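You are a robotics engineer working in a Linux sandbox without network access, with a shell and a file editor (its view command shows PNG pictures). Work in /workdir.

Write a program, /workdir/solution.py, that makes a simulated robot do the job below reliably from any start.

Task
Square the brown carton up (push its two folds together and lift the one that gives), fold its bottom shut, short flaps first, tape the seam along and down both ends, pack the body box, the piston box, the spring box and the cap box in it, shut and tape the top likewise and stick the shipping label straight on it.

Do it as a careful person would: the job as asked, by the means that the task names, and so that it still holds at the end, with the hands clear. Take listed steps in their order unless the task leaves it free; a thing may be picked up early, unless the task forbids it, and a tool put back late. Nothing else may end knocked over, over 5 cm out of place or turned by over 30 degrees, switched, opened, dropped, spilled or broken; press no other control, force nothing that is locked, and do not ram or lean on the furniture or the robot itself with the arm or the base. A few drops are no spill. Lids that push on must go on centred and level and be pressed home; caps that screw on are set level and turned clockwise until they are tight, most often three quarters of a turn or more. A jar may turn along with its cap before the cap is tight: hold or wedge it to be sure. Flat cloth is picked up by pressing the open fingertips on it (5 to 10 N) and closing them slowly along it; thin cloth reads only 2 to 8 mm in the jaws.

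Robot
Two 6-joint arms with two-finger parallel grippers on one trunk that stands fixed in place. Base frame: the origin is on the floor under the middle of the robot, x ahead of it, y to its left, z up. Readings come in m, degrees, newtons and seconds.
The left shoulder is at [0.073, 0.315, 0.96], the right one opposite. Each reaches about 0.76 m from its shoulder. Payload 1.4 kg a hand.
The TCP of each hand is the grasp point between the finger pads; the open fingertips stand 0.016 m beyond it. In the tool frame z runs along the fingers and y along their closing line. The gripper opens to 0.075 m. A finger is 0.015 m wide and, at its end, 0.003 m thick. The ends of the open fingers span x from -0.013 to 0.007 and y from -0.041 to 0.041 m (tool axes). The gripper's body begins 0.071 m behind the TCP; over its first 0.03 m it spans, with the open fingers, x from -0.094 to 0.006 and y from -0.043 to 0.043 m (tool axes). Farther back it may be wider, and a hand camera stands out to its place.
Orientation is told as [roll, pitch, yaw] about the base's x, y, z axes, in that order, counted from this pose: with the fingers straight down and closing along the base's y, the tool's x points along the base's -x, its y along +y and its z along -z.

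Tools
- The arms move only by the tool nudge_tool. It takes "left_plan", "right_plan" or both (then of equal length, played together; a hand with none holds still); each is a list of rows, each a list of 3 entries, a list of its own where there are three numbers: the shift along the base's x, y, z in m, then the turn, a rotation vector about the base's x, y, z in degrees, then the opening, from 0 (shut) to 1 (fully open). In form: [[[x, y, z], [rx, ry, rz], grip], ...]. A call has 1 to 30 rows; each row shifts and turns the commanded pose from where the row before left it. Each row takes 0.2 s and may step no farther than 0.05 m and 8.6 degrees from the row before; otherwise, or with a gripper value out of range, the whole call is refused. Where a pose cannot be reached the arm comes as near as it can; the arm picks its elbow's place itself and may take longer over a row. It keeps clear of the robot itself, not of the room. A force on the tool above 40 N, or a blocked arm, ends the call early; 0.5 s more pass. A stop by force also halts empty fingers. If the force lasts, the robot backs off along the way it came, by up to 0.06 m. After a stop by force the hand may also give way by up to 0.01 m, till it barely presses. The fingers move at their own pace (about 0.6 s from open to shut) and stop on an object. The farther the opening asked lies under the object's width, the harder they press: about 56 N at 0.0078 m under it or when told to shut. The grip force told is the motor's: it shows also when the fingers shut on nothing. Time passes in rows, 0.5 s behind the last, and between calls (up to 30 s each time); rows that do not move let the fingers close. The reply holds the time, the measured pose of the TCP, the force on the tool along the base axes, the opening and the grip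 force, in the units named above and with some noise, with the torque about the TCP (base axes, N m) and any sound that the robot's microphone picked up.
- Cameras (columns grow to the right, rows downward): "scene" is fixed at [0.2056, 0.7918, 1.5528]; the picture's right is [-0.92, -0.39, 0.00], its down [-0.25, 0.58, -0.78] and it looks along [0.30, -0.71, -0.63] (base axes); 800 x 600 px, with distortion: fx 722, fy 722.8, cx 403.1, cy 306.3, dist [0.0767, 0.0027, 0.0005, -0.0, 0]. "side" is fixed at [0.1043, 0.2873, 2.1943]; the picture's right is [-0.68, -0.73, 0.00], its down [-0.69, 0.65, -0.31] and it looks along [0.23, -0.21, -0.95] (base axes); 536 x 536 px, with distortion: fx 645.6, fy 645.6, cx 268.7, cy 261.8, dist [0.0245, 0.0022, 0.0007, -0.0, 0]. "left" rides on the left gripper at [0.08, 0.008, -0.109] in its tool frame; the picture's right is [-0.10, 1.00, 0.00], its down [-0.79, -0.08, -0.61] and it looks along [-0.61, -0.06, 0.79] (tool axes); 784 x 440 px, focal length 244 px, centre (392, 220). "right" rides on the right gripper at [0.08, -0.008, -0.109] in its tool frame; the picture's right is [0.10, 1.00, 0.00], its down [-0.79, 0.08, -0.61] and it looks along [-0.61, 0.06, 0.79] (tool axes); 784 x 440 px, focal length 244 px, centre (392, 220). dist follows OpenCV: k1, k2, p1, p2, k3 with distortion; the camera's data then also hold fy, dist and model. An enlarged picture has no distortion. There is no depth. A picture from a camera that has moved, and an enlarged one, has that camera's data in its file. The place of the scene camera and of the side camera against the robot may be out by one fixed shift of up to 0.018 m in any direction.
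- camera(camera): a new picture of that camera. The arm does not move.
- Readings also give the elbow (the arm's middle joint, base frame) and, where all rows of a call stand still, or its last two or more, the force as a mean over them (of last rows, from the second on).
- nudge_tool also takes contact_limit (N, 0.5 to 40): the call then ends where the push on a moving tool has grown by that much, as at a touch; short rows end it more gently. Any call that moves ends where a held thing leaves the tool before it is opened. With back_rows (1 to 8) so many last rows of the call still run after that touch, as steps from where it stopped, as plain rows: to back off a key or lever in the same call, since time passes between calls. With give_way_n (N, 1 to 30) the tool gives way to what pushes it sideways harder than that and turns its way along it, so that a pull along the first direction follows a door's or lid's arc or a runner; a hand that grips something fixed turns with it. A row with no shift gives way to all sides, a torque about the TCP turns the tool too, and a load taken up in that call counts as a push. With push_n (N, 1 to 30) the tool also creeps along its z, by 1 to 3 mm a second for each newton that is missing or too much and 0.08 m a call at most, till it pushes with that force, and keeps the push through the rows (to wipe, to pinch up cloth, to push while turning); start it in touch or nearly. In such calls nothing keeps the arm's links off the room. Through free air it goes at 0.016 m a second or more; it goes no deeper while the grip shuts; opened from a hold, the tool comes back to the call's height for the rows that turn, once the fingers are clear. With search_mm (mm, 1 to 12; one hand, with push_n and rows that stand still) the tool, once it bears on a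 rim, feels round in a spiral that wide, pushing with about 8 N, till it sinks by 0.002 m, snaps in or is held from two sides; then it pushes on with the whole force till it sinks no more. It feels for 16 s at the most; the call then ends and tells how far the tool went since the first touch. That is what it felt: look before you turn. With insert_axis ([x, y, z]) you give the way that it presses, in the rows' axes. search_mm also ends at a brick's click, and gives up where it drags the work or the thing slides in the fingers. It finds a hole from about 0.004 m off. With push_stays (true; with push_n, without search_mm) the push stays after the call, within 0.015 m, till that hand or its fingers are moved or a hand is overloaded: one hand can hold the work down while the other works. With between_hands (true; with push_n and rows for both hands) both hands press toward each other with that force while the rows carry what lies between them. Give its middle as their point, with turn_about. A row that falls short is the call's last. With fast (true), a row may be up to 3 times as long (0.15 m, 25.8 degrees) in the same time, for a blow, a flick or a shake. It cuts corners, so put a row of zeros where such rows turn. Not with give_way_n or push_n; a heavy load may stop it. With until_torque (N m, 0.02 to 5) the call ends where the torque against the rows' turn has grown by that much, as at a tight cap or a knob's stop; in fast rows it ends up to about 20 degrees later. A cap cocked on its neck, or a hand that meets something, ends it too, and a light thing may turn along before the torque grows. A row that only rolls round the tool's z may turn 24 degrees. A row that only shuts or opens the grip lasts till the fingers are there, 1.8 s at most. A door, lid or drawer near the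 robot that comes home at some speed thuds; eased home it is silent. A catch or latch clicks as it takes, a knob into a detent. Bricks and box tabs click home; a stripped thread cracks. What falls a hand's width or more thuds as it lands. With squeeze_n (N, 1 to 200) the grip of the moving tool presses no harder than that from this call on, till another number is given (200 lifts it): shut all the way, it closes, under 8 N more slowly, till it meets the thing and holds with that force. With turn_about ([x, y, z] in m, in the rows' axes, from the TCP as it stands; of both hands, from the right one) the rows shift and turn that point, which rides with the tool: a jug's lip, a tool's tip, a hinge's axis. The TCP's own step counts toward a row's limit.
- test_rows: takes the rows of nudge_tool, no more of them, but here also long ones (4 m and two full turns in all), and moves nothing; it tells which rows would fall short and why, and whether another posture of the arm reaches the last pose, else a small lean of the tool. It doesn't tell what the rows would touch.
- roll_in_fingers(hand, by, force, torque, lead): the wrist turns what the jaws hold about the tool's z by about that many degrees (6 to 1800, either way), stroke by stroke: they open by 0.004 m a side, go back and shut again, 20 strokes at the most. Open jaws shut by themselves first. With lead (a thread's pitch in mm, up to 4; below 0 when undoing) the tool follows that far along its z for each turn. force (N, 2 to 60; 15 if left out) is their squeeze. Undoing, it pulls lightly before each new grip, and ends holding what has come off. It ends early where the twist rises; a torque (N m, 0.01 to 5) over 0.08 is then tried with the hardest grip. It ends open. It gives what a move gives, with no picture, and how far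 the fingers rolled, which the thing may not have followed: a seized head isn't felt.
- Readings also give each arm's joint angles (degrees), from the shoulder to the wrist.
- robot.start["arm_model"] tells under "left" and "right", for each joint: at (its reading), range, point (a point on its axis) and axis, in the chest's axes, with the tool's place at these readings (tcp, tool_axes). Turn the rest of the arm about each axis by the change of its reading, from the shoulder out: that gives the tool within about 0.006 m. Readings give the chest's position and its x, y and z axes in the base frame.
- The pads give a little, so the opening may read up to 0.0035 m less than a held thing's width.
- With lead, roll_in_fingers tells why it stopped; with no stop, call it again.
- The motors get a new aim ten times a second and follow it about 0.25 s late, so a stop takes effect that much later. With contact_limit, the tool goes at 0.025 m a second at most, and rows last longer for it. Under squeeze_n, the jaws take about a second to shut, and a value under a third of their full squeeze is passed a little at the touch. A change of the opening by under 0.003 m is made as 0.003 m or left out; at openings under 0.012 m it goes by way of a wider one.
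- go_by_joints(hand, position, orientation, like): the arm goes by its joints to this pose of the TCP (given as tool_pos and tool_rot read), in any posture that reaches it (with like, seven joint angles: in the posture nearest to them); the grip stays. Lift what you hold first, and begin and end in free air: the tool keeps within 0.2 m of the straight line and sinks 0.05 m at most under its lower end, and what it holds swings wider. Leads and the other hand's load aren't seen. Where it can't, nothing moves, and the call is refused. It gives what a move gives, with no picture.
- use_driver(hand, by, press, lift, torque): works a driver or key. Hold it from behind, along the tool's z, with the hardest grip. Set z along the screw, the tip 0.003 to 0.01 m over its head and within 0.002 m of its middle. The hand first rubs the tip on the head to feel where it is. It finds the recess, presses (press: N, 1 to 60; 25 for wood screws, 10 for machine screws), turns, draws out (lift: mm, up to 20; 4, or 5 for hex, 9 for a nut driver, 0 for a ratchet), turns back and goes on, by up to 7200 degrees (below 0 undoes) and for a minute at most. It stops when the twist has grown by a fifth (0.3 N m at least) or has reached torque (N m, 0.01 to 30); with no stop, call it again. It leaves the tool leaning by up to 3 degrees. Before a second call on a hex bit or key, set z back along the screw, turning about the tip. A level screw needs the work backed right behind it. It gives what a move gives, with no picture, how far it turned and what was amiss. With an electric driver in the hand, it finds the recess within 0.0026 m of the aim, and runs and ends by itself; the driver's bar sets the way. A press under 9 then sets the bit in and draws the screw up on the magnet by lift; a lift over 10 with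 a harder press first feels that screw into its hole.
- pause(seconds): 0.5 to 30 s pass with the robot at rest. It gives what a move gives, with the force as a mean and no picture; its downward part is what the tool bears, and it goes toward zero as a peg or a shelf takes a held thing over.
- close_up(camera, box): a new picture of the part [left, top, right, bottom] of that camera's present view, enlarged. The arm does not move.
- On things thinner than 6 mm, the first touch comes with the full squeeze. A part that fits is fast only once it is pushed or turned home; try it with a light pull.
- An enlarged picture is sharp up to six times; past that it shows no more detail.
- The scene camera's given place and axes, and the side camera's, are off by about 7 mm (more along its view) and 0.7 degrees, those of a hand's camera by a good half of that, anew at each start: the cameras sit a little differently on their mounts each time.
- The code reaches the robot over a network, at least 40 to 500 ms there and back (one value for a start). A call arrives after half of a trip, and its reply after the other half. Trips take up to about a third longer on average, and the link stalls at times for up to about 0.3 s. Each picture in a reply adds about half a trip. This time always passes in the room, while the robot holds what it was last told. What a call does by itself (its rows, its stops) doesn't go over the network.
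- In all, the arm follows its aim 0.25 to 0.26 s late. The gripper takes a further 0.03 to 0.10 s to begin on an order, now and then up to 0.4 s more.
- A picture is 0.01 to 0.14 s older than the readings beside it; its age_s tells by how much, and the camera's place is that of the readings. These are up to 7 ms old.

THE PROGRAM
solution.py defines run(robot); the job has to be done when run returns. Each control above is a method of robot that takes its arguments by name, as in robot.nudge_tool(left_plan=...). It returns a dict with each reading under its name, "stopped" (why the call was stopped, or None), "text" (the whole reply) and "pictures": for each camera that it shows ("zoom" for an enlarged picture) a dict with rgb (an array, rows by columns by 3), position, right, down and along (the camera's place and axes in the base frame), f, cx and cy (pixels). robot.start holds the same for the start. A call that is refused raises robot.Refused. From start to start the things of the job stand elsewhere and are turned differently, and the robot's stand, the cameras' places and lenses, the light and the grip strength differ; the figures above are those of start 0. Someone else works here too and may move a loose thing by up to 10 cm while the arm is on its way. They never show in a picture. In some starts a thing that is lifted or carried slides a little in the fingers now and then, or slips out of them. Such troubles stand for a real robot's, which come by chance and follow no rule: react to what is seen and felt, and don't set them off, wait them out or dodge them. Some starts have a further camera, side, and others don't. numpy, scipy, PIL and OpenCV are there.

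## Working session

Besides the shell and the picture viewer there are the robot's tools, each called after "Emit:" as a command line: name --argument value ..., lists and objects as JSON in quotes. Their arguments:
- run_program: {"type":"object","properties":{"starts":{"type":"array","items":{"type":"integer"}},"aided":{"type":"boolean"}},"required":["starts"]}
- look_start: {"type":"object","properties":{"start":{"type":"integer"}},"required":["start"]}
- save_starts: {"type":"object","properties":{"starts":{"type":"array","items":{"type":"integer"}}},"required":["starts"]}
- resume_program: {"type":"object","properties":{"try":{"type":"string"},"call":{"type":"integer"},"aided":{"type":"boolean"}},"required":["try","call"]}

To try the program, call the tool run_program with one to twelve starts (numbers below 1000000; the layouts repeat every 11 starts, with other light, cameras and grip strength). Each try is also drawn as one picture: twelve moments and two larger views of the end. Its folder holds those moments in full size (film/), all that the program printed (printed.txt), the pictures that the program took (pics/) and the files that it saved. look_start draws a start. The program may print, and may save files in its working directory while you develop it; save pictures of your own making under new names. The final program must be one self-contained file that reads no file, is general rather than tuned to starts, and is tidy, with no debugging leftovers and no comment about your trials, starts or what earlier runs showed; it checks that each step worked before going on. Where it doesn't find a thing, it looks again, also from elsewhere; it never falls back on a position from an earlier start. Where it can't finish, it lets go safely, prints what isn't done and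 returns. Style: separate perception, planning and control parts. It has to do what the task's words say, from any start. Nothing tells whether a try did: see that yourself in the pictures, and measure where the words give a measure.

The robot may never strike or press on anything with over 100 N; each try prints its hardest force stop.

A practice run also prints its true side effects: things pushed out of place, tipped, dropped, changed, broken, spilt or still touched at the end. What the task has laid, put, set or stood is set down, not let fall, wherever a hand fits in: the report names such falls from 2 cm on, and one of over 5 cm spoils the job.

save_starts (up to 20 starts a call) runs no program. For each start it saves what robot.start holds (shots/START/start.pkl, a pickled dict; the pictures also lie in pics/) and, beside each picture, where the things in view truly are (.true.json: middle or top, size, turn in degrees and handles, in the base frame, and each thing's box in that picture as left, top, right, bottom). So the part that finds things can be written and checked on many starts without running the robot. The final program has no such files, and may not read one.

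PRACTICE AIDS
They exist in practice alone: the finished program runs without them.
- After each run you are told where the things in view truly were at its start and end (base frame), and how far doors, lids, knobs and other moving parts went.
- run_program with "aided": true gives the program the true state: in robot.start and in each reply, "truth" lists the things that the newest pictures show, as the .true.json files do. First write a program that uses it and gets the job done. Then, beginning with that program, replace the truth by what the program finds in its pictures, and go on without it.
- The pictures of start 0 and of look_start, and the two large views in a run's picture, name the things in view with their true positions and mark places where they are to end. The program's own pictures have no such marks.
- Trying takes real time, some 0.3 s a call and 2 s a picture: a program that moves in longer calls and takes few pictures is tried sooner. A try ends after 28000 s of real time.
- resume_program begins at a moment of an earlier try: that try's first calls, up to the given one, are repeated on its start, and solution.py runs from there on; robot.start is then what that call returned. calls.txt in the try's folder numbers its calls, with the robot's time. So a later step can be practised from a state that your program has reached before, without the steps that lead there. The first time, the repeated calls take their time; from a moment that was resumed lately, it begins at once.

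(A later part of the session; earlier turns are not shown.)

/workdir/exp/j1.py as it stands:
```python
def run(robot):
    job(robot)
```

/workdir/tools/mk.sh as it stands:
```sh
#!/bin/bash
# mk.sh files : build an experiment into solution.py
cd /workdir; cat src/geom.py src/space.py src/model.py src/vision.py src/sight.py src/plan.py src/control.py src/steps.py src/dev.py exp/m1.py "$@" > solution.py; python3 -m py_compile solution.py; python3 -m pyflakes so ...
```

```bash
cd /workdir && tools/mk.sh exp/j1.py && wc solution.py && cat src/steps.py
```

```text
  3038  19217 158697 solution.py


# ---------------------------------------------------------------------------
# Control: the steps of the job
# ---------------------------------------------------------------------------

GUN_WEIGHT, CARTON_WEIGHT, GOODS_WEIGHT = 4.0, 1.0, 1.0
SPRING_BACK, HOLDS = 56.0, 3
# For each end that is to come up: how the carton best lies before, as its heading, and the leeway in x, y and that heading.
HANDY = {-1: (30, (-0.03, 0.01), (-0.06, -0.02), (-12, 15)), 1: (-42, (0, 0.08), (-0.05, 0.06), (-8, 10))}


class Packer:
    def __init__(self, robot):
        self.arms, self.world = Arms(robot), World()
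        self.eyes = Eyes(self.arms, self.world)
        self.stand = self.taping_grasp = self.gun_in_hand = self.seam_hold = self.patch = None
        self.taken = None  # the thing in a hand: its name, where it lay and how it is held
        self.maybe = []  # further states (pose, opening, flaps) that a mishap may have left the carton in

    # Mishaps

    def attempt(self, step, *args, tries=3):
        """Do a step; after a mishap, let go and do it again."""
        for left in reversed(range(tries)):
            self.maybe = []
            try:
                return step(*args)
            except Failed as trouble:
                if not left:
                    raise
                print('Trying again:', trouble)
                log('!! RETRY', _N[0], step.__name__, trouble)  #DEV
                self.let_go()

    def let_go(self):
        """Take the hands off the work, put back what they hold, and see how the carton stands."""
        arms, world = self.arms, self.world
        arms.point, stopped_at = dict.fromkeys(SIDE, FINGERTIP), {hand: arms.pose(hand) for hand in SIDE}
        for hand in SIDE:
            if arms.held[hand] is None or arms.width(hand) < 0.01:
                arms.held[hand] = arms.load[hand] = None
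        arms.move(**stopped_at)
        arms.set_grip(**{hand: max(arms.grip[hand], 0.3) if hand in arms.idle() else 0 for hand in SIDE})
        self.withdraw(**{hand: 0.02 * Z - 0.04 * arms.pose(hand).R[:, 2] if hand in arms.idle() else 0.05 * Z for hand in SIDE})
        self.eyes.follow('carton', *self.maybe)
        arms.travel(world.room(), **{hand: REST[hand] for hand in arms.idle()})
        if self.taken:
            self.put_back(stopped_at, *self.taken)
        self.find('carton', *self.maybe)

    def put_back(self, stopped_at, name, place, grasp):
        """Return a thing to where it lay, or see where it is if it has left the hand."""
        arms, hand = self.arms, 'right' if name == 'gun' else 'left'
        if arms.held[hand] is None:
            self.taken = None
            below = stopped_at[hand] * grasp.inv()
            self.world.note(name, Pose((*below.p[:2], place.p[2]), rot(Z, heading(below.R[:, 0]))))
            self.find(name, (place, self.world.opening, self.world.flaps))
        elif name == 'gun':
            self.put_gun(place)
        else:
            self.return_goods(name, place, grasp)
        arms.travel(self.world.room(), **REST)

    # Looking and getting about

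    def survey(self):
        """Find all things, and tune the cameras and the arms to each other on them."""
        arms, eyes, views = self.arms, self.eyes, []
        for lookout in LOOKOUTS:
            arms.travel(UNKNOWN_ROOM, **lookout)
            views += eyes.take(*eyes.cameras.fixed, *SIDE)
            missing = eyes.discover(views)
            if not missing:
                break
        else:
            raise Failed('the %s is not to be seen' % missing[0])
        world = self.world
        arms.travel(world.room(), **REST)
        for hand in SIDE:
            for pose in plan_survey(world, hand, arms.joints(hand), 12):
                arms.travel(world.room(), **{hand: pose})
                views += eyes.take(hand)
            arms.travel(world.room(), **{hand: REST[hand]})
        if not eyes.calibrate(views):
            raise Failed('the pictures do not agree')
        gauge(self)  #DEV

    def find(self, name, *states):
        """See where a thing is; where it does not show, look again from elsewhere."""
        arms, world = self.arms, self.world
        if self.eyes.follow(name, *states):
            return
        idle, target = arms.idle(), world.things()[name].p
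        arms.travel(world.room(), **{hand: REST[hand] for hand in idle})
        if self.eyes.follow(name, *states):
            return
        for hand in idle:
            arms.travel(world.room(), **{hand: plan_look(world.room(), hand, target, target + (-0.14, 0.2 * SIDE[hand], 0.27), arms.shape(hand))})
            found = self.eyes.follow(name, *states)
            arms.travel(world.room(), **{hand: REST[hand]})
            if found:
                return
        raise Failed('the %s is not to be seen' % name)

    def close_in(self, name, go, within=0.005):
        """Plan and go near a thing by `go`, and anew if it is then seen elsewhere. Gives what `go` gives."""
        for _ in range(4):
            before, plan = self.world.things()[name], go()
            goals = dict(self.arms.goal)
            self.find(name)
            distance, angle = before.gap(self.world.things()[name])
            if distance + 0.001 * angle < within and all(goals[hand] is self.arms.goal[hand] for hand in SIDE):
                return plan
            log('   ! moved', name, distance, angle)  #DEV
        raise Failed('the %s does not stay in place' % name)

    def approach(self, grips, **goals):
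        """Travel to free poses near the given ones; each goal is a pose and the way to stand off from it."""
        room = self.world.room()
        self.arms.travel(room, **{hand: standing_off(room, hand, *goal, hand_spheres(grips[hand] * FULL_OPENING)) for hand, goal in goals.items()},
                         grips=grips)

    def withdraw(self, **shifts):
        """Take the hands off the work, each about this way."""
        arms, room = self.arms, self.world.room()
        arms.move(**{hand: standing_off(room, hand, arms.goal[hand][0], shift, arms.shape(hand)) for hand, shift in shifts.items()}, step=0.02)

    # The tape gun

    def take_gun(self, grasp):
        arms, world = self.arms, self.world
        self.close_in('gun', lambda: arms.travel(world.room(), right=(world.gun * grasp).shifted(0.075 * Z), grips={'right': GUN_GRIP}), 0.012)
        hand = world.gun * grasp
        arms.move(right=[hand.shifted(0.05 * Z), hand], step=0.02)
        arms.settle('right', within=0.003)
        arms.set_grip(right=0)
        if not 0.014 < arms.width('right') < 0.03:
            raise Failed('the tape gun is not in the hand')
        self.gun_in_hand = arms.pose('right').inv() * world.gun
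        arms.held['right'] = placed(self.gun_in_hand, GUN_SPHERES)
        arms.load['right'] = self.gun_in_hand.p, GUN_WEIGHT
        self.taken, world.gun = ('gun', world.gun, grasp), None
        arms.move(right=[arms.pose('right').shifted(0.02 * Z), hand.shifted(0.085 * Z)], step=0.015)

    def put_gun(self, pose):
        arms, world = self.arms, self.world
        hand = pose * self.gun_in_hand.inv()
        arms.travel(world.room(), right=hand.shifted(0.085 * Z))
        arms.move(right=hand.shifted(0.012 * Z), step=0.02)
        arms.settle('right', within=0.004)
        arms.load['right'] = self.gun_in_hand.p, 0.0
        arms.move(right=hand, step=0.005)
        arms.load['right'] = arms.held['right'] = self.taken = None
        world.gun = pose
        arms.set_grip(right=GUN_GRIP)
        arms.move(right=hand.shifted(0.075 * Z))
        self.find('gun')

    def move_gun(self, grasp, place):
        self.take_gun(grasp)
        self.put_gun(place)

    def turn_gun_round(self):
        """Leave the gun at its stand, where the hand can take it the way round that taping needs."""
        world = self.world

        def go():
            world.gun_home = world.gun
            self.stand, self.taping_grasp = plan_gun_stand(world)
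            place, grasp = plan_gun_turn(world, self.taping_grasp)
            self.arms.travel(world.room(), REST['left'], (world.gun * grasp).shifted(0.075 * Z), {'left': 0, 'right': GUN_GRIP})
            return grasp, place

        self.attempt(self.move_gun, *self.close_in('gun', go, 0.015))
        self.attempt(self.move_gun, self.taping_grasp, self.stand)

    def put_gun_back(self):
        world = self.world
        place, grasp = plan_gun_turn(world, self.taping_grasp)
        self.arms.travel(world.room(), left=REST['left'])
        self.attempt(self.move_gun, self.taping_grasp, place)
        self.attempt(self.move_gun, grasp, world.gun_home)

    # Squaring the carton up

    def drag_blank(self, goal):
        arms, world = self.arms, self.world

        def go():
            plan = Dragging.plan(world, goal)
            arms.travel(world.room(), **{hand: plan.hand(hand, 0, 0.05) for hand in SIDE}, grips={'left': 0, 'right': 0})
            return plan

        plan = self.close_in('carton', go, 0.01)
        arms.move(**{hand: [plan.hand(hand, 0, 0.005), (plan.hand(hand, 0), -5 * Z)] for hand in SIDE}, step=0.015)
        shares = np.linspace(0, 1, 9)
        ways = {hand: [plan.hand(hand, share) for share in shares] for hand in SIDE}
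        arms.move(**{hand: [(b, -5 * Z + 2.2 * (b.p - a.p) / (a.gap(b)[0] + 1e-4)) for a, b in zip(way, way[1:])]
                     for hand, way in ways.items()}, step=0.012)
        here = {hand: arms.pose(hand) for hand in SIDE}
        arms.move(**{hand: [(pose, -3 * Z), pose.shifted(0.05 * Z)] for hand, pose in here.items()})
        world.carton = goal
        self.find('carton')

    def place_blank(self):
        world = self.world
        self.find('carton')
        goal = plan_blank(world)
        for _ in range(4):
            distance, angle = (world.carton * Pose(BLANK_MIDDLE)).gap(goal * Pose(BLANK_MIDDLE))
            log('   blank off', distance, angle)  #DEV
            if distance < 0.009 and angle < 4:
                return
            self.drag_blank(goal)

    def lift_fold(self, plan, openings, pinned):
        """Lead the right-hand fold along its arc, pushed toward the other fold at first. The pinning hand leans out of the way."""
        def force(opening):
            radial = rot(Y, -opening) @ X
            return plan.carton.R @ (min(3.0, 0.5 + opening / 14) * cross(radial, Y) - np.interp(opening, (0, 25, 50, 100), (5, 4, 2, 0)) * radial)

        def pin(opening):
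            lean = np.interp(opening, (20, 32), (0, plan.lean - plan.first_lean))
            axes, along = rot(plan.carton.R[:, 0], lean) @ pinned.R, plan.carton.R[:, 0]
            return touching(pinned * FINGERTIP, axes), plan.pin_force(plan.first_lean + lean) - 0.5 * (force(opening) @ along) * along

        self.arms.point['right'] = OUTER_TIP
        self.arms.move([pin(opening) for opening in openings], [(plan.fold(opening), force(opening)) for opening in openings], step=0.01)
        self.arms.point['right'] = FINGERTIP

    def pin_blank(self, plan, table):
        """Slide the left fingertips over the lower flap's edge till they meet the upper flap, and press the lower one down."""
        arms, height = self.arms, 0.0068
        for _ in range(3):
            inward = plan.carton.R @ Y
            arms.move([arms.pose('left').shifted(0.016 * Z), plan.pin(-0.012, table + 0.02), plan.pin(-0.012, table + height)], step=0.006)
            arms.settle('left')
            arms.move(plan.pin(0.007, table + height), step=0.004)
            ledge = arms.feel_down('left', drift=0.8 * inward)[0] - TABLE_Z - table
            log('   ledge', ledge)  #DEV
            if 0.0018 < ledge < 0.0062 or DRY:
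                arms.move(left=(arms.pose('left'), plan.pin_force(plan.first_lean)))
                return arms.goal['left'][0]
            height += 0.0015 if ledge < 0.004 else -0.0015
            arms.move(left=arms.pose('left').shifted(0.004 * Z - 0.01 * inward))
            self.eyes.follow('carton')
            plan.carton = self.world.carton
        raise Failed('the finger does not find the lower flap')

    def open_blank(self):
        arms, world = self.arms, self.world
        beside = vec(0.014, 0, 0)

        def go():
            plan = Squaring.plan(world)
            arms.travel(world.room(), plan.pin(-0.025, 0.06), plan.fold(2, beside + 0.07 * Z), grips={'left': 0, 'right': 1})
            return plan

        plan = self.close_in('carton', go, 0.008)
        plan.carton = world.carton
        arms.move(plan.pin(-0.025, 0.011), plan.fold(2, beside + 0.012 * Z), step=0.015)
        arms.settle('left', 'right', within=0.003)
        arms.point['right'] = OUTER_TIP
        table, plan.floor = np.subtract(arms.feel_down('left', 'right'), TABLE_Z)
        arms.point['right'] = FINGERTIP
        log('   table', table, plan.floor)  #DEV
        arms.move(right=(plan.fold(2, beside), -Z))
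        pinned = self.pin_blank(plan, table)
        self.eyes.follow('carton')
        plan.carton = world.carton
        start = max(2.0, world.opening - 8)
        if start > 2:
            arms.move(right=[plan.fold(opening, beside) for opening in np.linspace(2, start, 4)], step=0.02)
        if start < 20:
            arms.move(right=(plan.fold(start), plan.carton.R @ vec(-5, 0, -1.5)), step=0.005)
            if arms.pose('right').gap(plan.fold(start))[0] > 0.02 and not DRY:
                raise Failed('the blank slides away')
            self.lift_fold(plan, np.linspace(start, 24, 5)[1:], pinned)
            if not self.eyes.follow('carton', (world.carton, 21, {})) or world.opening < 8:
                self.lift_fold(plan, [16, 8, 2], pinned)
                raise Failed('the carton did not open')
            start = 24
        self.over_bend(plan, start, pinned)

    def over_bend(self, plan, start, pinned):
        """Bend the walls well past square, as they spring back, till they stay square."""
        arms, world = self.arms, self.world
        for _ in range(3):
            self.lift_fold(plan, [start + 4, start + 8, *np.linspace(start + 8, 138, 9)[1:]], pinned)
            arms.wait(12)
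            arms.move(right=[plan.fold(opening) for opening in np.linspace(138, 90, 5)[1:]] + [plan.fold(85, (0.025, 0, 0.01))], step=0.02)
            world.opening, self.maybe = 88, [(world.carton, opening, {}) for opening in (65, 40, 15)]
            self.eyes.follow('carton', *self.maybe)
            if world.opening > 85 or world.carton.gap(plan.carton)[0] > 0.02:
                break
            start = world.opening - 10
        arms.push(left=-1 * Z)
        arms.move(arms.pose('left').shifted(0.03 * Z).backed(0.04), plan.fold(85, (0.04, 0, 0.05)))
        self.find('carton', *self.maybe)
        if world.opening < 82:
            raise Failed('the carton does not stay square')

    def square_up(self):
        if self.world.opening < 8:
            self.place_blank()
            self.mark('blank')  #DEV
        self.open_blank()
< truncated lines 311-549 >
...12)

    # Packing

    def take_goods(self, name, grasp):
        arms, world = self.arms, self.world
        self.close_in(name, lambda: arms.travel(world.room(), left=(world.goods[name] * grasp).shifted(0.05 * Z), grips={'left': GOODS_WIDE / FULL_OPENING}), 0.012)
        hand = world.goods[name] * grasp
        arms.move(left=[hand.shifted(0.04 * Z), hand], step=0.015)
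        arms.settle('left', within=0.002)
        arms.set_grip(left=0)
        if not 0.04 < arms.width('left') < 0.054 and not DRY:
            raise Failed('the %s is not in the hand' % name)
        self.taken, self.patch = (name, world.goods.pop(name), grasp), self.eyes.patch('left', name, grasp.inv())
        arms.held['left'], arms.load['left'] = placed(grasp.inv(), GOODS_SPHERES), (grasp.inv().p, GOODS_WEIGHT)
        arms.move(left=hand.shifted(0.055 * Z), step=0.015)
        self.check_goods()

    def slid(self):
        """Whether the held box no longer lies in the fingers as it was taken."""
        name, _, grasp = self.taken
        patch = self.eyes.patch('left', name, grasp.inv())
        log('   held', _N[0], name, (patch & self.patch).sum() / max(1, (patch | self.patch).sum()), self.patch.sum(), T.get(name, {}).get('tilt'))  #DEV
        return (patch & self.patch).sum() < 0.6 * (patch | self.patch).sum()

    def check_goods(self):
        if self.slid():
            raise Failed('the box has slid in the fingers')

    def leave_goods(self, hand, sink, opening):
        """From this pose, lower the held box on to what is under it and let go."""
        arms = self.arms
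        arms.settle('left', within=0.002)
        if arms.pose('left').p[2] > hand.p[2] + 0.012 and not DRY:
            raise Failed('the box does not go down')
        arms.load['left'] = None
        arms.move(left=hand.shifted(-sink * Z), step=0.005)
        arms.move(grips={'left': opening / FULL_OPENING}, hold=3, squeeze_n=200)
        arms.held['left'] = self.taken = None

    def return_goods(self, name, place, grasp):
        """Put the held box back. One that hangs from the fingers is set on its far end and laid flat from there."""
        arms, hand, ahead = self.arms, place * grasp, -np.sign(grasp.p[1]) * place.R[:, 1]
        if self.slid():
            arms.held['left'] = np.vstack([arms.held['left'], [(*(arms.pose('left').R[2] * -depth), 0.025) for depth in (0.03, 0.06)]])
            arms.travel(self.world.room(), left=hand.shifted(0.04 * ahead + 0.09 * Z))
            arms.move(left=hand.shifted(0.04 * ahead + 0.055 * Z), step=0.015)
            arms.move(left=[hand.shifted(0.025 * ahead + 0.04 * Z), hand.shifted(0.008 * ahead + 0.02 * Z)], step=0.005, squeeze_n=8)
        else:
            arms.travel(self.world.room(), left=hand.shifted(0.055 * Z))
        arms.move(left=hand.shifted(0.008 * Z), step=0.006)
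        self.leave_goods(hand.shifted(0.008 * Z), 0.009, FULL_OPENING)
        arms.move(left=hand.shifted(0.05 * Z))
        self.world.goods[name] = place
        self.find(name)

    def pack(self, name, quarter):
        arms, world = self.arms, self.world
        if world.holds(name):
            return
        self.find('carton')
        plan, _ = Packing.plan(world, name, quarter)
        facing, mark = plan_goods_grasp(world, name, plan.hold)
        if mark < 0.2:
            place, grasp = plan_goods_turn(world, name, plan.hold)
            self.take_goods(name, grasp)
            arms.move(left=(place * grasp).shifted(0.055 * Z), step=0.02)
            self.taken = name, place, grasp
            self.check_goods()
            arms.move(left=(place * grasp).shifted(0.008 * Z), step=0.02)
            self.leave_goods(arms.goal['left'][0], 0.009, GOODS_WIDE)
            arms.move(left=(place * grasp).shifted(0.05 * Z))
            world.goods[name] = place
            self.find(name)
            facing, mark = plan_goods_grasp(world, name, plan.hold)
        self.take_goods(name, goods_grasp(facing, *plan.hold))
        way = [plan.box(share) * plan.grasp for share in np.linspace(0, 1, 7)]
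        arms.travel(world.room(), left=way[0].shifted(0.01 * Z))
        before = world.carton
        self.eyes.follow('carton')
        if before.gap(world.carton)[0] > 0.01:
            raise Failed('the carton has moved')
        try:
            arms.move(left=way[:2], step=0.015)
            arms.settle('left', within=0.002)
            self.check_goods()
            arms.move(left=way[2:], step=0.012)
            self.check_goods()
            self.leave_goods(way[-1], plan.HOVER + 0.002, GOODS_NARROW)
        except Failed:
            arms.move(left=[pose for pose in way[::-1] if pose.p[2] > arms.pose('left').p[2]] + [way[0].shifted(0.01 * Z)], step=0.02)
            raise
        world.goods[name] = plan.rest
        arms.move(left=way[:0:-1], step=0.02)
        self.eyes.follow(name)
        self.eyes.follow('carton')

    def pack_all(self):
        self.arms.travel(self.world.room(), right=REST['right'])
        names = sorted(GOODS, key=lambda name: np.linalg.norm(self.world.goods[name].p - arm_base('left')))
        for name, quarter in zip(names, itertools.product((1, -1), repeat=2)):
            self.attempt(self.pack, name, quarter, tries=4)
        self.world.goods = {}

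    # Taping

    def roll(self, plan, *stations, step=0.006, **keys):
        """Lead the roller through stations (place, height, force in the rim's axes). Gives its miss at the last one."""
        way = [(plan.hand(place, height), plan.rim.R @ force) for place, height, force in stations]
        self.arms.move(right=way, step=step, **keys)
        place = plan.rim.inv() * self.arms.tip('right')
        miss = place - plan.shift - (stations[-1][0], 0, stations[-1][1])
        plan.shift[1] = np.clip(plan.shift[1] - 0.6 * place[1], -0.01, 0.01)
        log('        roller', 1000 * place, 'shift', 1000 * plan.shift)  #DEV
        if np.linalg.norm(miss) > 0.02 and not DRY:
            raise Failed('the roller has left its way')
        return miss

    def tape_far_end(self, plan):
        """Roll the tape up the far end and on to the top. The roller takes the corner lightly, or it would jump."""
        arms, wall, top, foot = self.arms, -plan.END, plan.TOP, -plan.DROP
        arms.travel(self.world.room(), right=plan.hand(wall - 0.025, foot + 0.03))
        arms.move(right=plan.hand(wall - 0.012, foot), step=0.015)
        arms.settle('right', within=0.002)
        hold, force = arms.goal['left']
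        self.roll(plan, (wall, foot, 2 * X))
        arms.heard('rip')
        for press in (4.5, 6.0):
            plan.shift[0] += self.roll(plan, (wall, foot, press * X), (wall, -0.015, press * X), left=(hold, force - 2 * plan.rim.R[:, 0]))[0]
            if arms.heard('rip') or DRY:
                break
            self.roll(plan, (wall, foot, X))
        else:
            raise Failed('the tape does not take')
        self.roll(plan, (wall, -0.015, 1.5 * X), left=(hold, force))
        self.roll(plan, (wall - 0.002, -0.003, NO_FORCE), (wall, top + 0.003, NO_FORCE), (wall + 0.01, top + 0.008, NO_FORCE), (wall + 0.022, top + 0.006, NO_FORCE))
        arms.settle('right', within=0.002)
        if self.roll(plan, (wall + 0.024, top, -2.5 * Z))[0] < -0.008:
            raise Failed('the roller is not on the top')
        plan.shift[2] += self.roll(plan, (wall + 0.027, top, -5 * Z), (-0.05, top, -6.5 * Z))[2]

    def tape_near_end(self, plan):
        """Take the roller round the near corner, roll the tape down that end and tip the blade into it."""
        arms, wall, top, foot = self.arms, plan.END, plan.TOP, -plan.DROP
        hold, force = arms.goal['left']
        plan.shift[2] += self.roll(plan, (wall - 0.024, top, -Z))[2]
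        self.roll(plan, (wall - 0.01, top + 0.004, -0.5 * Z), (wall + 0.004, top, NO_FORCE), (wall + 0.009, -0.004, NO_FORCE), (wall + 0.009, -0.022, NO_FORCE))
        arms.settle('right', within=0.002)
        plan.shift[0] += self.roll(plan, (wall, -0.022, -2 * X))[0]
        self.roll(plan, (wall, -0.023, -4.5 * X), (wall, -0.04, -4.5 * X), left=(hold, force + 2 * plan.rim.R[:, 0]))
        self.roll(plan, (wall, foot, -4.5 * X))
        arms.heard('snap')
        for tilt in (46, 40, 34, 28):
            arms.move(right=(plan.hand(wall + 0.0004 * (46 - tilt), foot, tilt), -4.5 * plan.rim.R[:, 0]), turn=3)
            log('        tilt', tilt, 1000 * (plan.rim.inv() * arms.tip('right')))  #DEV
            if arms.heard('snap') or DRY:
                break
        else:
            raise Failed('the tape is not cut')
        arms.push(left=force, right=NO_FORCE)
        arms.move(right=[plan.hand(wall + 0.03, foot, tilt), plan.hand(wall + 0.035, top + 0.025, tilt)], step=0.015)

    def tape_seam(self):
        arms, world = self.arms, self.world
        self.take_gun(self.taping_grasp)
        plan, _ = Taping.plan(world, self.gun_in_hand.inv(), self.seam_hold)
        arms.point['right'] = self.gun_in_hand * ROLLER
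        self.tape_far_end(plan)
        arms.push(left=-2 * Z)
        lifted = arms.pose('left').shifted(0.03 * Z)
        arms.move(left=[lifted, plan.steady.shifted(0.03 * Z), plan.steady.shifted(0.004 * Z), (plan.steady, -14 * Z)], grips={'left': 0}, step=0.02)
        for place, press in ((0.0, 6.5), (0.05, 6.0), (plan.END - 0.024, 5.0)):
            self.roll(plan, (place, plan.TOP, -press * Z))
        self.tape_near_end(plan)
        arms.point['right'] = FINGERTIP
        arms.push(left=-1 * Z)
        arms.move(left=arms.pose('left').shifted(0.05 * Z))
        self.put_gun(self.stand)
        self.find('carton', *self.with_flaps(Y, (50, 50)))
        self.watch()  #DEV
        if self.long_folds()['left'][1] < 75:
            raise Failed('the tape does not hold')

    # The label

    def take_label(self, plan):
        arms, gap = self.arms, plan.GAP
        arms.move(right=[plan.taking(-0.02, -0.005, gap), plan.taking(0, -0.007, gap)], step=0.008)
        arms.settle('right')
        tab = [plan.TAB * (Y - rot(X, -slope) @ Y)[1:] for slope in (0.4 * plan.pitches[0], 0.8 * plan.pitches[0], plan.pitches[0])]
        arms.move(right=[plan.taking(*place, gap) for place in tab[:2]], step=0.004)
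        arms.move(right=plan.taking(*tab[2]), grips={'right': 0}, step=0.005, hold=3)
        arms.move(right=[plan.taking(0.015, 0.07), plan.taking(0.02, 0.11)], step=0.008)
        arms.held['right'] = np.array([(x, 0, z, 0.02) for x in (-0.02, 0.02) for z in (0.04, 0.07, 0.1)])

    def lay_label(self, plan):
        arms, hanging = self.arms, plan.pitches[1] + 14
        arms.travel(self.world.room(), right=plan.laying(hanging, 0.04))
        arms.move(right=plan.laying(hanging, 0.012), step=0.01)
        arms.settle('right')
        arms.held['right'] = None
        arms.move(right=[plan.laying(slope) for slope in np.linspace(hanging, 0, 6)], step=0.004)
        arms.travel(self.world.room(), left=plan.rub(-0.03, plan.PIN + 0.015, 0.03))
        arms.move(left=[plan.rub(0, plan.PIN, 0.012), plan.rub(0, plan.PIN, 0.003), (plan.rub(0, plan.PIN), -6 * Z)], step=0.008, hold=3)
        freed = plan.laying(0, 0, 0.014)
        arms.move(right=freed, grips={'right': 0.014 / FULL_OPENING}, hold=3)
        arms.move(right=freed.shifted(plan.goal.R @ vec(0, -0.035, -0.004)), step=0.003)
        arms.move(right=arms.goal['right'][0].shifted(plan.goal.R @ vec(0.03, -0.01, 0.015)))
        arms.travel(self.world.room(), right=REST['right'])

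    def press_label(self, plan):
        """Press the label on spot by spot; rubbing would drag the carton along."""
        arms = self.arms
        arms.push(left=NO_FORCE)
        arms.move(left=arms.pose('left').shifted(0.01 * Z))
        for side in (1, -1):
            spots = [(0.02 * side, side * y) for y in np.linspace(0.0475, -0.0475, 6)]
            for spot in spots:
                arms.move(left=[plan.rub(*spot, 0.008), plan.rub(*spot), (plan.rub(*spot), -5 * Z), (plan.rub(*spot), -5 * Z), plan.rub(*spot, 0.008)], step=0.012)
        self.withdraw(left=0.04 * Z)

    def stick_label(self):
        world = self.world

        def go():
            plan = Labelling.plan(world, rim_of(world.carton)[0].shifted(CARD * Z))
            self.arms.travel(world.room(), REST['left'], plan.taking(-0.025, 0.02, plan.GAP), {'left': 0, 'right': plan.GAP / FULL_OPENING})
            return plan

        plan = self.close_in('label', go, 0.008)
        plan.label = world.label
        log('   label goal', plan.goal.p, heading(plan.goal.R[:, 0]))  #DEV
        self.take_label(plan)
        self.lay_label(plan)
        self.press_label(plan)
        self.look_label()  #DEV

    # The whole job

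    def long_folds(self):
        """For each hand, the upper long flap on its side and that flap's fold."""
        world = self.world
        flaps = {hand: upper_flap(world.carton, side_way(rim_of(world.carton)[0], Y, hand)) for hand in SIDE}
        return {hand: (flap, world.flaps.get(flap, 0.0)) for hand, flap in flaps.items()}

    def seal(self):
        (_, left), (flap, right) = self.long_folds().values()
        if flap[1] > 0 and right < 15:
            self.crease(flap)
            self.mark('creased')  #DEV
        if min(left, right) < 75:
            self.fold_long_flaps()
        else:
            self.maybe = self.with_flaps(Y, (50, 50))
            self.hold_seam()
        self.mark('long%d' % flap[1])  #DEV
        self.tape_seam()

    def shut_end(self, end):
        self.attempt(self.fold_short_flaps)
        self.mark('short%d' % end)  #DEV
        self.attempt(self.bring, *Taping.place(self.world, self.taping_grasp, end))
        self.mark('turned%d' % end)  #DEV
        self.attempt(self.seal, tries=4)

    def turn_over(self):
        self.attempt(lambda: self.world.standing() and self.tip_over(), tries=4)
        self.mark('over')  #DEV
        self.attempt(self.bring, *work_place(self.world, 1))

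    def steps(self):
        return [('survey', self.survey), ('gun', self.turn_gun_round), ('square', lambda: self.attempt(self.square_up, tries=6)),
                ('up', lambda: self.attempt(self.bring, *work_place(self.world, -1))),
                ('bottom', lambda: self.shut_end(-1)), ('placed', self.turn_over), ('packed', self.pack_all), ('top', lambda: self.shut_end(1)),
                ('label', self.stick_label), ('home', self.put_gun_back), ('rest', lambda: self.arms.travel(self.world.room(), **REST))]

    def mark(self, name):  #DEV
        CP[0](name)  #DEV

    def look_label(self):  #DEV
        self.arms.picture('side'); t = T['shipping label']; log('   label', t.get('centre'), t.get('yaw'), t.get('tilt'), t.get('foot_top_z'))  #DEV
        zoom(self.arms, 'scene', np.array(t['centre']), 0.1, 'z%03d' % _N[0])  #DEV

    def watch(self, name=None):  #DEV
        arms = self.arms; t = T.get('red tape gun', {'centre': Z}); g = arms.pose('right') * self.gun_in_hand  #DEV
        zoom(arms, 'scene', self.world.carton * BODY_MIDDLE + 0.07 * Z, 0.17, 'z%03d' % _N[0])  #DEV
```

Emit:
run_program --starts '[33,34,35,36,37,38,39,40,41,42,43]' --aided true

```text
start 33: the program ran to its end; ended at 659 s after 326 calls; force stops 0; side effects: tape gun is still touched; picture: runs/069_start33/film.png
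truly, at the start (base frame, m): brown carton middle [0.534, 0.087, 0.742], turned -106.0 degrees; body box middle [0.487, 0.387, 0.762], turned -88.0 degrees; brown carton inside top [0.494, 0.098, 0.818], turned -106.0 degrees; piston box middle [0.487, 0.299, 0.762], turned -93.0 degrees; spring box middle [0.609, 0.387, 0.762], turned -91.0 degrees; cap box middle [0.609, 0.299, 0.762], turned -87.0 degrees; shipping label middle [0.503, -0.382, 0.815], turned -115.0 degrees; brown carton back bottom flap middle [0.41, -0.034, 0.751], turned to 0.0 degrees (shut 90.0, open 0.0); brown carton back wall middle [0.494, -0.057, 0.751], turned to 178.0 degrees (shut 90.0, open 0.0); brown carton front bottom flap middle [0.451, 0.11, 0.742], turned to 0.0 degrees (shut 90.0, open 0.0); brown carton left bottom flap middle [0.463, 0.138, 0.748], turned to 0.0 degrees (shut 90.0, open 0.0); brown carton left wall middle [0.542, 0.116, 0.748], turned to 2.0 degrees (shut 90.0, open 0.0); brown carton back top flap middle [0.577, -0.081, 0.751], turned to 0.0 degrees (shut 90.0, open 0.0); grey goods tray middle [0.548, 0.343, 0.745], turned -90.0 degrees; brown carton front top flap middle [0.617, 0.063, 0.742], turned to 0.0 degrees (shut 90.0, open 0.0); brown carton left top flap middle [0.622, 0.093, 0.748], turned to 0.0 degrees (shut 90.0, open 0.0)
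truly, at the end (base frame, m): brown carton middle [0.572, -0.083, 0.864], turned -16.0 degrees; body box middle [0.487, 0.387, 0.762], turned -88.0 degrees; brown carton inside top [0.594, -0.01, 0.906], turned -16.0 degrees; piston box middle [0.487, 0.299, 0.762], turned -93.0 degrees; spring box middle [0.609, 0.387, 0.762], turned -91.0 degrees; cap box middle [0.609, 0.299, 0.762], turned -87.0 degrees; shipping label middle [0.503, -0.382, 0.815], turned -115.0 degrees; red tape gun middle [0.456, 0.033, 1.067], turned -15.0 degrees; brown carton left bottom flap middle [0.528, 0.01, 0.908], turned to 89.9 degrees (shut 90.0, open 0.0); brown carton left wall middle [0.491, 0.021, 0.864], turned to 90.3 degrees (shut 90.0, open 0.0); brown carton back bottom flap middle [0.604, 0.028, 0.912], turned to 90.2 degrees (shut 90.0, open 0.0); brown carton back wall middle [0.615, 0.064, 0.864], turned to 89.7 degrees (shut 90.0, open 0.0); brown carton left top flap middle [0.491, 0.021, 0.782], turned to 0.0 degrees (shut 90.0, open 0.0); brown carton front bottom flap middle [0.583, -0.047, 0.912], turned to 90.2 degrees (shut 90.0, open 0.0); brown carton back top flap middle [0.615, 0.063, 0.778], turned to 1.5 degrees (shut 90.0, open 0.0); brown carton right bottom flap middle [0.659, -0.029, 0.908], turned to 89.9 degrees (shut 90.0, open 0.0)
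truly, parts that move: brown carton back bottom flap turns from 90 (shut) to 0 (open) degrees: 0 at the start, -2.1 to 90.3 on the way, 90.2 at the end; brown carton back wall turns from 90 (shut) to 0 (open) degrees: 178 at the start, 45 to 178 on the way, 89.7 at the end; brown carton front bottom flap turns from 90 (shut) to 0 (open) degrees: 0 at the start, -2.4 to 90.3 on the way, 90.2 at the end; brown carton left bottom flap turns from 90 (shut) to 0 (open) degrees: 0 at the start, 0 to 142.8 on the way, 89.9 at the end; brown carton left wall turns from 90 (shut) to 0 (open) degrees: 2 at the start, 2 to 135 on the way, 90.3 at the end; brown carton back top flap turns from 90 (shut) to 0 (open) degrees: 0 at the start, 0 to 3.5 on the way, 1.5 at the end; brown carton front top flap turns from 90 (shut) to 0 (open) degrees: 0 at the start, -0.1 to 1.3 on the way, 0.6 at the end; brown carton left top flap turns from 90 (shut) to 0 (open) degrees: 0 at the start, 0 to 0 on the way, 0 at the end
Trying again: the tape is not cut

start 34: the program ran to its end; ended at 692 s after 474 calls; force stops 0; side effects: carton right is still touched; carton front bottom is still touched; picture: runs/069_start34/film.png
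truly, at the start (base frame, m): brown carton middle [0.421, 0.009, 0.742], turned -69.0 degrees; body box middle [0.393, 0.293, 0.762], turned -88.0 degrees; brown carton inside top [0.382, -0.007, 0.818], turned -69.0 degrees; piston box middle [0.393, 0.205, 0.762], turned -93.0 degrees; spring box middle [0.515, 0.292, 0.762], turned -91.0 degrees; cap box middle [0.515, 0.204, 0.762], turned -87.0 degrees; shipping label middle [0.381, -0.491, 0.815], turned -101.0 degrees; brown carton front bottom flap middle [0.341, -0.023, 0.742], turned to 0.0 degrees (shut 90.0, open 0.0); brown carton left bottom flap middle [0.333, 0.006, 0.748], turned to 0.0 degrees (shut 90.0, open 0.0); brown carton back bottom flap middle [0.396, -0.163, 0.751], turned to 0.0 degrees (shut 90.0, open 0.0); grey goods tray middle [0.454, 0.248, 0.745], turned -90.0 degrees; brown carton left wall middle [0.41, 0.037, 0.748], turned to 2.0 degrees (shut 90.0, open 0.0); brown carton back wall middle [0.476, -0.131, 0.751], turned to 178.0 degrees (shut 90.0, open 0.0); brown carton left top flap middle [0.487, 0.067, 0.748], turned to 0.0 degrees (shut 90.0, open 0.0); brown carton front top flap middle [0.501, 0.04, 0.742], turned to 0.0 degrees (shut 90.0, open 0.0); brown carton back top flap middle [0.556, -0.099, 0.751], turned to 0.0 degrees (shut 90.0, open 0.0)
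truly, at the end (base frame, m): brown carton middle [0.555, -0.003, 0.742], turned -86.0 degrees; body box middle [0.393, 0.293, 0.762], turned -88.0 degrees; brown carton inside top [0.514, -0.006, 0.819], turned -86.0 degrees; piston box middle [0.415, 0.226, 0.762], turned -93.0 degrees; spring box middle [0.515, 0.292, 0.762], turned -91.0 degrees; cap box middle [0.515, 0.204, 0.762], turned -87.0 degrees; shipping label middle [0.381, -0.491, 0.815], turned -101.0 degrees; brown carton front bottom flap middle [0.469, -0.009, 0.742], turned to -0.6 degrees (shut 90.0, open 0.0); brown carton left bottom flap middle [0.471, 0.021, 0.748], turned to 0.5 degrees (shut 90.0, open 0.0); brown carton back wall middle [0.566, -0.152, 0.751], turned to 178.0 degrees (shut 90.0, open 0.0); brown carton back bottom flap middle [0.48, -0.159, 0.751], turned to 1.0 degrees (shut 90.0, open 0.0); brown carton back top flap middle [0.652, -0.146, 0.751], turned to 0.0 degrees (shut 90.0, open 0.0); brown carton left wall middle [0.553, 0.027, 0.748], turned to 2.0 degrees (shut 90.0, open 0.0); brown carton front top flap middle [0.642, 0.003, 0.742], turned to 0.3 degrees (shut 90.0, open 0.0); brown carton left top flap middle [0.635, 0.033, 0.748], turned to 0.0 degrees (shut 90.0, open 0.0); red tape gun middle [0.354, -0.343, 0.769], turned 176.0 degrees
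truly, parts that move: brown carton front bottom flap turns from 90 (shut) to 0 (open) degrees: 0 at the start, -0.6 to 0.4 on the way, -0.6 at the end; brown carton left bottom flap turns from 90 (shut) to 0 (open) degrees: 0 at the start, -0.4 to 1.2 on the way, 0.5 at the end; brown carton back bottom flap turns from 90 (shut) to 0 (open) degrees: 0 at the start, 0 to 2.5 on the way, 1 at the end; brown carton left wall turns from 90 (shut) to 0 (open) degrees: 2 at the start, 2 to 10.4 on the way, 2 at the end; brown carton back wall turns from 90 (shut) to 0 (open) degrees: 178 at the start, 169.6 to 178 on the way, 178 at the end; brown carton left top flap turns from 90 (shut) to 0 (open) degrees: 0 at the start, 0 to 0 on the way, 0 at the end; brown carton front top flap turns from 90 (shut) to 0 (open) degrees: 0 at the start, 0 to 0.3 on the way, 0.3 at the end; brown carton back top flap turns from 90 (shut) to 0 (open) degrees: 0 at the start, 0 to 0 on the way, 0 at the end
Trying again: the carton did not open
Trying again: the carton did not open
Trying again: the carton did not open
Trying again: the carton did not open
Trying again: the carton did not open

start 35: the program ran to its end; ended at 1045 s after 705 calls; force stops 0; side effects: spares spring broken; spares spring was dropped, not set down; picture: runs/069_start35/film.png
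truly, at the start (base frame, m): brown carton middle [0.398, 0.115, 0.742], turned -84.0 degrees; body box middle [0.329, 0.384, 0.762], turned -89.0 degrees; brown carton inside top [0.356, 0.111, 0.818], turned -84.0 degrees; piston box middle [0.328, 0.296, 0.762], turned -94.0 degrees; spring box middle [0.451, 0.382, 0.762], turned -92.0 degrees; cap box middle [0.45, 0.294, 0.762], turned -88.0 degrees; shipping label middle [0.331, -0.387, 0.815], turned -80.0 degrees; brown carton back bottom flap middle [0.328, -0.043, 0.751], turned to 0.0 degrees (shut 90.0, open 0.0); brown carton back wall middle [0.414, -0.034, 0.751], turned to 178.0 degrees (shut 90.0, open 0.0); brown carton front bottom flap middle [0.312, 0.106, 0.742], turned to 0.0 degrees (shut 90.0, open 0.0); brown carton left bottom flap middle [0.313, 0.137, 0.748], turned to 0.0 degrees (shut 90.0, open 0.0); grey goods tray middle [0.39, 0.339, 0.745], turned -91.0 degrees; brown carton left wall middle [0.395, 0.145, 0.748], turned to 2.0 degrees (shut 90.0, open 0.0); brown carton back top flap middle [0.499, -0.024, 0.751], turned to 0.0 degrees (shut 90.0, open 0.0); red tape gun middle [0.423, -0.217, 0.769], turned 1.0 degrees; brown carton front top flap middle [0.484, 0.125, 0.742], turned to 0.0 degrees (shut 90.0, open 0.0)
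truly, at the end (base frame, m): brown carton middle [0.366, 0.072, 0.79], turned 77.0 degrees; body box middle [0.399, 0.009, 0.764], turned -19.0 degrees; brown carton inside top [0.441, 0.055, 0.748], turned 77.0 degrees; piston box middle [0.463, -0.003, 0.764], turned -11.0 degrees; spring box middle [0.342, 0.397, 0.765], turned 104.0 degrees; cap box middle [0.484, 0.093, 0.764], turned 159.0 degrees; shipping label middle [0.331, -0.387, 0.815], turned -80.0 degrees; label feeder middle [0.357, -0.382, 0.777], turned -80.0 degrees; red tape gun middle [0.314, -0.255, 0.769], turned 180.0 degrees; brown carton right top flap middle [0.466, 0.159, 0.872], turned to 1.2 degrees (shut 90.0, open 0.0); grey goods tray middle [0.39, 0.339, 0.745], turned -91.0 degrees; brown carton front top flap middle [0.367, 0.072, 0.876], turned to 0.8 degrees (shut 90.0, open 0.0); brown carton right wall middle [0.466, 0.16, 0.79], turned to 89.2 degrees (shut 90.0, open 0.0); brown carton left top flap middle [0.417, -0.049, 0.872], turned to -1.5 degrees (shut 90.0, open 0.0); brown carton right bottom flap middle [0.457, 0.122, 0.746], turned to 89.7 degrees (shut 90.0, open 0.0); blue t-shirt middle [0.602, -0.469, 0.78], its own corners (two of the hem, then the upper outer ends) [[0.647, -0.528, 0.745], [0.598, -0.492, 0.745], [0.609, -0.37, 0.745], [0.685, -0.507, 0.745]], the middle of its top edge [0.595, -0.444, 0.801], 17% lying open
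truly, parts that move: brown carton back bottom flap turns from 90 (shut) to 0 (open) degrees: 0 at the start, -1.9 to 90.3 on the way, 89.9 at the end; brown carton back wall turns from 90 (shut) to 0 (open) degrees: 178 at the start, 45 to 178 on the way, 90.8 at the end; brown carton front bottom flap turns from 90 (shut) to 0 (open) degrees: 0 at the start, -2.5 to 90.3 on the way, 90 at the end; brown carton left bottom flap turns from 90 (shut) to 0 (open) degrees: 0 at the start, 0 to 143.3 on the way, 89.7 at the end; brown carton left wall turns from 90 (shut) to 0 (open) degrees: 2 at the start, 2 to 92.1 on the way, 89.2 at the end; brown carton back top flap turns from 90 (shut) to 0 (open) degrees: 0 at the start, 0 to 1.7 on the way, 0.4 at the end; brown carton front top flap turns from 90 (shut) to 0 (open) degrees: 0 at the start, 0 to 2.6 on the way, 0.8 at the end; brown carton left top flap turns from 90 (shut) to 0 (open) degrees: 0 at the start, -5 to 0 on the way, -1.5 at the end
Trying again: an arm was stopped on its way
Trying again: the spring box is not in the hand
Trying again: the spring box is not to be seen
Trying again: the spring box is not to be seen

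start 36: the program ran to its end; ended at 1493 s after 855 calls; force stops 1, the hardest at 40 N; side effects: spares spring broken; picture: runs/069_start36/film.png
truly, at the start (base frame, m): brown carton middle [0.42, 0.167, 0.742], turned -78.0 degrees; body box middle [0.387, 0.437, 0.762], turned -88.0 degrees; brown carton inside top [0.379, 0.158, 0.818], turned -78.0 degrees; piston box middle [0.387, 0.349, 0.762], turned -93.0 degrees; spring box middle [0.509, 0.437, 0.762], turned -91.0 degrees; cap box middle [0.509, 0.349, 0.762], turned -87.0 degrees; shipping label middle [0.422, -0.337, 0.815], turned -97.0 degrees; brown carton back bottom flap middle [0.367, 0.002, 0.751], turned to 0.0 degrees (shut 90.0, open 0.0); brown carton front bottom flap middle [0.336, 0.149, 0.742], turned to 0.0 degrees (shut 90.0, open 0.0); brown carton left bottom flap middle [0.333, 0.179, 0.748], turned to 0.0 degrees (shut 90.0, open 0.0); brown carton back wall middle [0.451, 0.02, 0.751], turned to 178.0 degrees (shut 90.0, open 0.0); brown carton left wall middle [0.414, 0.196, 0.748], turned to 2.0 degrees (shut 90.0, open 0.0); brown carton back top flap middle [0.536, 0.038, 0.751], turned to 0.0 degrees (shut 90.0, open 0.0); red tape gun middle [0.461, -0.164, 0.769], turned -3.0 degrees; brown carton front top flap middle [0.504, 0.185, 0.742], turned to 0.0 degrees (shut 90.0, open 0.0); brown carton left top flap middle [0.494, 0.213, 0.748], turned to 0.0 degrees (shut 90.0, open 0.0)
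truly, at the end (base frame, m): brown carton middle [0.554, 0.068, 0.79], turned -19.0 degrees; shipping label middle [0.422, -0.337, 0.815], turned -97.0 degrees; label feeder middle [0.448, -0.34, 0.777], turned -97.0 degrees; red tape gun middle [0.358, -0.21, 0.769], turned -180.0 degrees; brown carton back wall middle [0.504, -0.077, 0.79], turned to 90.0 degrees (shut 90.0, open 0.0); blue t-shirt middle [0.652, -0.419, 0.78], its own corners (two of the hem, then the upper outer ends) [[0.696, -0.478, 0.745], [0.648, -0.442, 0.745], [0.659, -0.32, 0.745], [0.735, -0.458, 0.745]], the middle of its top edge [0.645, -0.394, 0.801], 17% lying open; shirt basket middle [0.65, -0.415, 0.765], turned -90.0 degrees; brown carton back top flap middle [0.516, -0.041, 0.838], turned to 90.0 degrees (shut 90.0, open 0.0); grey goods tray middle [0.448, 0.393, 0.745], turned -90.0 degrees; brown carton left top flap middle [0.464, 0.018, 0.834], turned to 89.9 degrees (shut 90.0, open 0.0); brown carton left wall middle [0.428, 0.03, 0.79], turned to 90.0 degrees (shut 90.0, open 0.0); brown carton right top flap middle [0.594, -0.027, 0.834], turned to 89.9 degrees (shut 90.0, open 0.0); brown carton right wall middle [0.63, -0.04, 0.79], turned to 90.0 degrees (shut 90.0, open 0.0); brown carton front top flap middle [0.542, 0.032, 0.838], turned to 90.2 degrees (shut 90.0, open 0.0); brown carton front bottom flap middle [0.542, 0.032, 0.742], turned to 90.0 degrees (shut 90.0, open 0.0)
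truly, parts that move: brown carton back bottom flap turns from 90 (shut) to 0 (open) degrees: 0 at the start, -1.9 to 90.3 on the way, 90 at the end; brown carton front bottom flap turns from 90 (shut) to 0 (open) degrees: 0 at the start, -2.1 to 90.3 on the way, 90 at the end; brown carton left bottom flap turns from 90 (shut) to 0 (open) degrees: 0 at the start, 0 to 140.2 on the way, 89.7 at the end; brown carton back wall turns from 90 (shut) to 0 (open) degrees: 178 at the start, 46.4 to 178 on the way, 90 at the end; brown carton left wall turns from 90 (shut) to 0 (open) degrees: 2 at the start, 2 to 130.1 on the way, 90 at the end; brown carton back top flap turns from 90 (shut) to 0 (open) degrees: 0 at the start, -2.3 to 90.3 on the way, 90 at the end; brown carton front top flap turns from 90 (shut) to 0 (open) degrees: 0 at the start, -1.8 to 90.3 on the way, 90.2 at the end; brown carton left top flap turns from 90 (shut) to 0 (open) degrees: 0 at the start, 0 to 133.1 on the way, 89.9 at the end
Trying again: the box has slid in the fingers

start 37: the program ran to its end; ended at 1536 s after 813 calls; force stops 0; side effects: spares spring broken; spares spring was dropped, not set down; picture: runs/069_start37/film.png
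truly, at the start (base frame, m): brown carton middle [0.458, 0.032, 0.742], turned 19.0 degrees; body box middle [0.388, 0.326, 0.762], turned -83.0 degrees; brown carton inside top [0.471, -0.008, 0.819], turned 19.0 degrees; piston box middle [0.396, 0.239, 0.762], turned -88.0 degrees; spring box middle [0.51, 0.336, 0.762], turned -86.0 degrees; cap box middle [0.517, 0.249, 0.762], turned -82.0 degrees; shipping label middle [0.424, -0.428, 0.815], turned -103.0 degrees; brown carton left wall middle [0.429, 0.022, 0.749], turned to 2.0 degrees (shut 90.0, open 0.0); brown carton left bottom flap middle [0.456, -0.056, 0.748], turned to 0.0 degrees (shut 90.0, open 0.0); brown carton left top flap middle [0.402, 0.1, 0.749], turned to 0.0 degrees (shut 90.0, open 0.0); brown carton front bottom flap middle [0.486, -0.05, 0.742], turned to 0.3 degrees (shut 90.0, open 0.0); grey goods tray middle [0.453, 0.288, 0.745], turned -85.0 degrees; brown carton front top flap middle [0.429, 0.114, 0.743], turned to 0.0 degrees (shut 90.0, open 0.0); red tape gun middle [0.472, -0.261, 0.769], turned 6.0 degrees; brown carton back top flap middle [0.571, 0.162, 0.752], turned to -0.4 degrees (shut 90.0, open 0.0); brown carton right top flap middle [0.601, 0.168, 0.745], turned to -0.0 degrees (shut 90.0, open 0.0)
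truly, at the end (base frame, m): brown carton middle [0.388, 0.059, 0.79], turned 72.0 degrees; body box middle [0.48, -0.022, 0.764], turned -14.0 degrees; piston box middle [0.419, -0.002, 0.764], turned -23.0 degrees; spring box middle [0.356, 0.344, 0.766], turned -105.0 degrees; cap box middle [0.517, 0.249, 0.762], turned -82.0 degrees; shipping label middle [0.424, -0.428, 0.815], turned -103.0 degrees; red tape gun middle [0.378, -0.308, 0.769], turned -174.0 degrees; label feeder middle [0.449, -0.433, 0.777], turned -103.0 degrees; brown carton right top flap middle [0.494, 0.136, 0.872], turned to 1.3 degrees (shut 90.0, open 0.0); grey goods tray middle [0.453, 0.288, 0.745], turned -85.0 degrees; brown carton front top flap middle [0.388, 0.059, 0.876], turned to 0.0 degrees (shut 90.0, open 0.0); brown carton left top flap middle [0.428, -0.066, 0.872], turned to 0.6 degrees (shut 90.0, open 0.0); brown carton right wall middle [0.495, 0.136, 0.79], turned to 90.0 degrees (shut 90.0, open 0.0); brown carton left wall middle [0.428, -0.067, 0.79], turned to 90.0 degrees (shut 90.0, open 0.0); brown carton right bottom flap middle [0.483, 0.1, 0.745], turned to 89.7 degrees (shut 90.0, open 0.0); brown carton back top flap middle [0.534, 0.011, 0.876], turned to 0.4 degrees (shut 90.0, open 0.0)
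truly, parts that move: brown carton left wall turns from 90 (shut) to 0 (open) degrees: 2 at the start, 2 to 92.1 on the way, 90 at the end; brown carton left bottom flap turns from 90 (shut) to 0 (open) degrees: 0 at the start, -4.7 to 141.4 on the way, 89.7 at the end; brown carton left top flap turns from 90 (shut) to 0 (open) degrees: 0 at the start, -5 to 1.1 on the way, 0.6 at the end; brown carton front bottom flap turns from 90 (shut) to 0 (open) degrees: 0.3 at the start, -2.4 to 90.3 on the way, 90 at the end; brown carton front top flap turns from 90 (shut) to 0 (open) degrees: 0 at the start, -0.7 to 2.2 on the way, 0 at the end; brown carton back top flap turns from 90 (shut) to 0 (open) degrees: -0.4 at the start, -1.5 to 3.7 on the way, 0.4 at the end; brown carton right top flap turns from 90 (shut) to 0 (open) degrees: -0 at the start, -0 to 1.3 on the way, 1.3 at the end; brown carton back wall turns from 90 (shut) to 0 (open) degrees: 178 at the start, 45 to 178 on the way, 90 at the end
Trying again: the carton did not open
Trying again: the carton did not open
Trying again: an arm was stopped on its way
Trying again: the spring box is not in the hand
Trying again: the spring box is not to be seen
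Trying again: the spring box is not to be seen

start 38: the program ran to its end; ended at 1731 s after 872 calls; force stops 1, the hardest at 40 N; side effects: spares spring broken; ship label is still touched; picture: runs/069_start38/film.png
truly, at the start (base frame, m): brown carton middle [0.545, 0.173, 0.742], turned -88.0 degrees; body box middle [0.437, 0.437, 0.762], turned -88.0 degrees; brown carton inside top [0.503, 0.172, 0.818], turned -88.0 degrees; piston box middle [0.437, 0.349, 0.762], turned -93.0 degrees; spring box middle [0.559, 0.437, 0.762], turned -91.0 degrees; cap box middle [0.559, 0.349, 0.762], turned -87.0 degrees; shipping label middle [0.433, -0.351, 0.815], turned -106.0 degrees; brown carton back bottom flap middle [0.464, 0.021, 0.751], turned to 0.0 degrees (shut 90.0, open 0.0); brown carton right bottom flap middle [0.468, -0.009, 0.744], turned to -0.0 degrees (shut 90.0, open 0.0); brown carton front bottom flap middle [0.459, 0.171, 0.742], turned to 0.0 degrees (shut 90.0, open 0.0); brown carton left bottom flap middle [0.462, 0.201, 0.748], turned to 0.0 degrees (shut 90.0, open 0.0); brown carton back wall middle [0.55, 0.023, 0.751], turned to 178.0 degrees (shut 90.0, open 0.0); brown carton left wall middle [0.544, 0.203, 0.748], turned to 2.0 degrees (shut 90.0, open 0.0); red tape gun middle [0.538, -0.175, 0.769], turned -2.0 degrees; brown carton back top flap middle [0.636, 0.026, 0.751], turned to 0.0 degrees (shut 90.0, open 0.0); grey goods tray middle [0.498, 0.393, 0.745], turned -90.0 degrees
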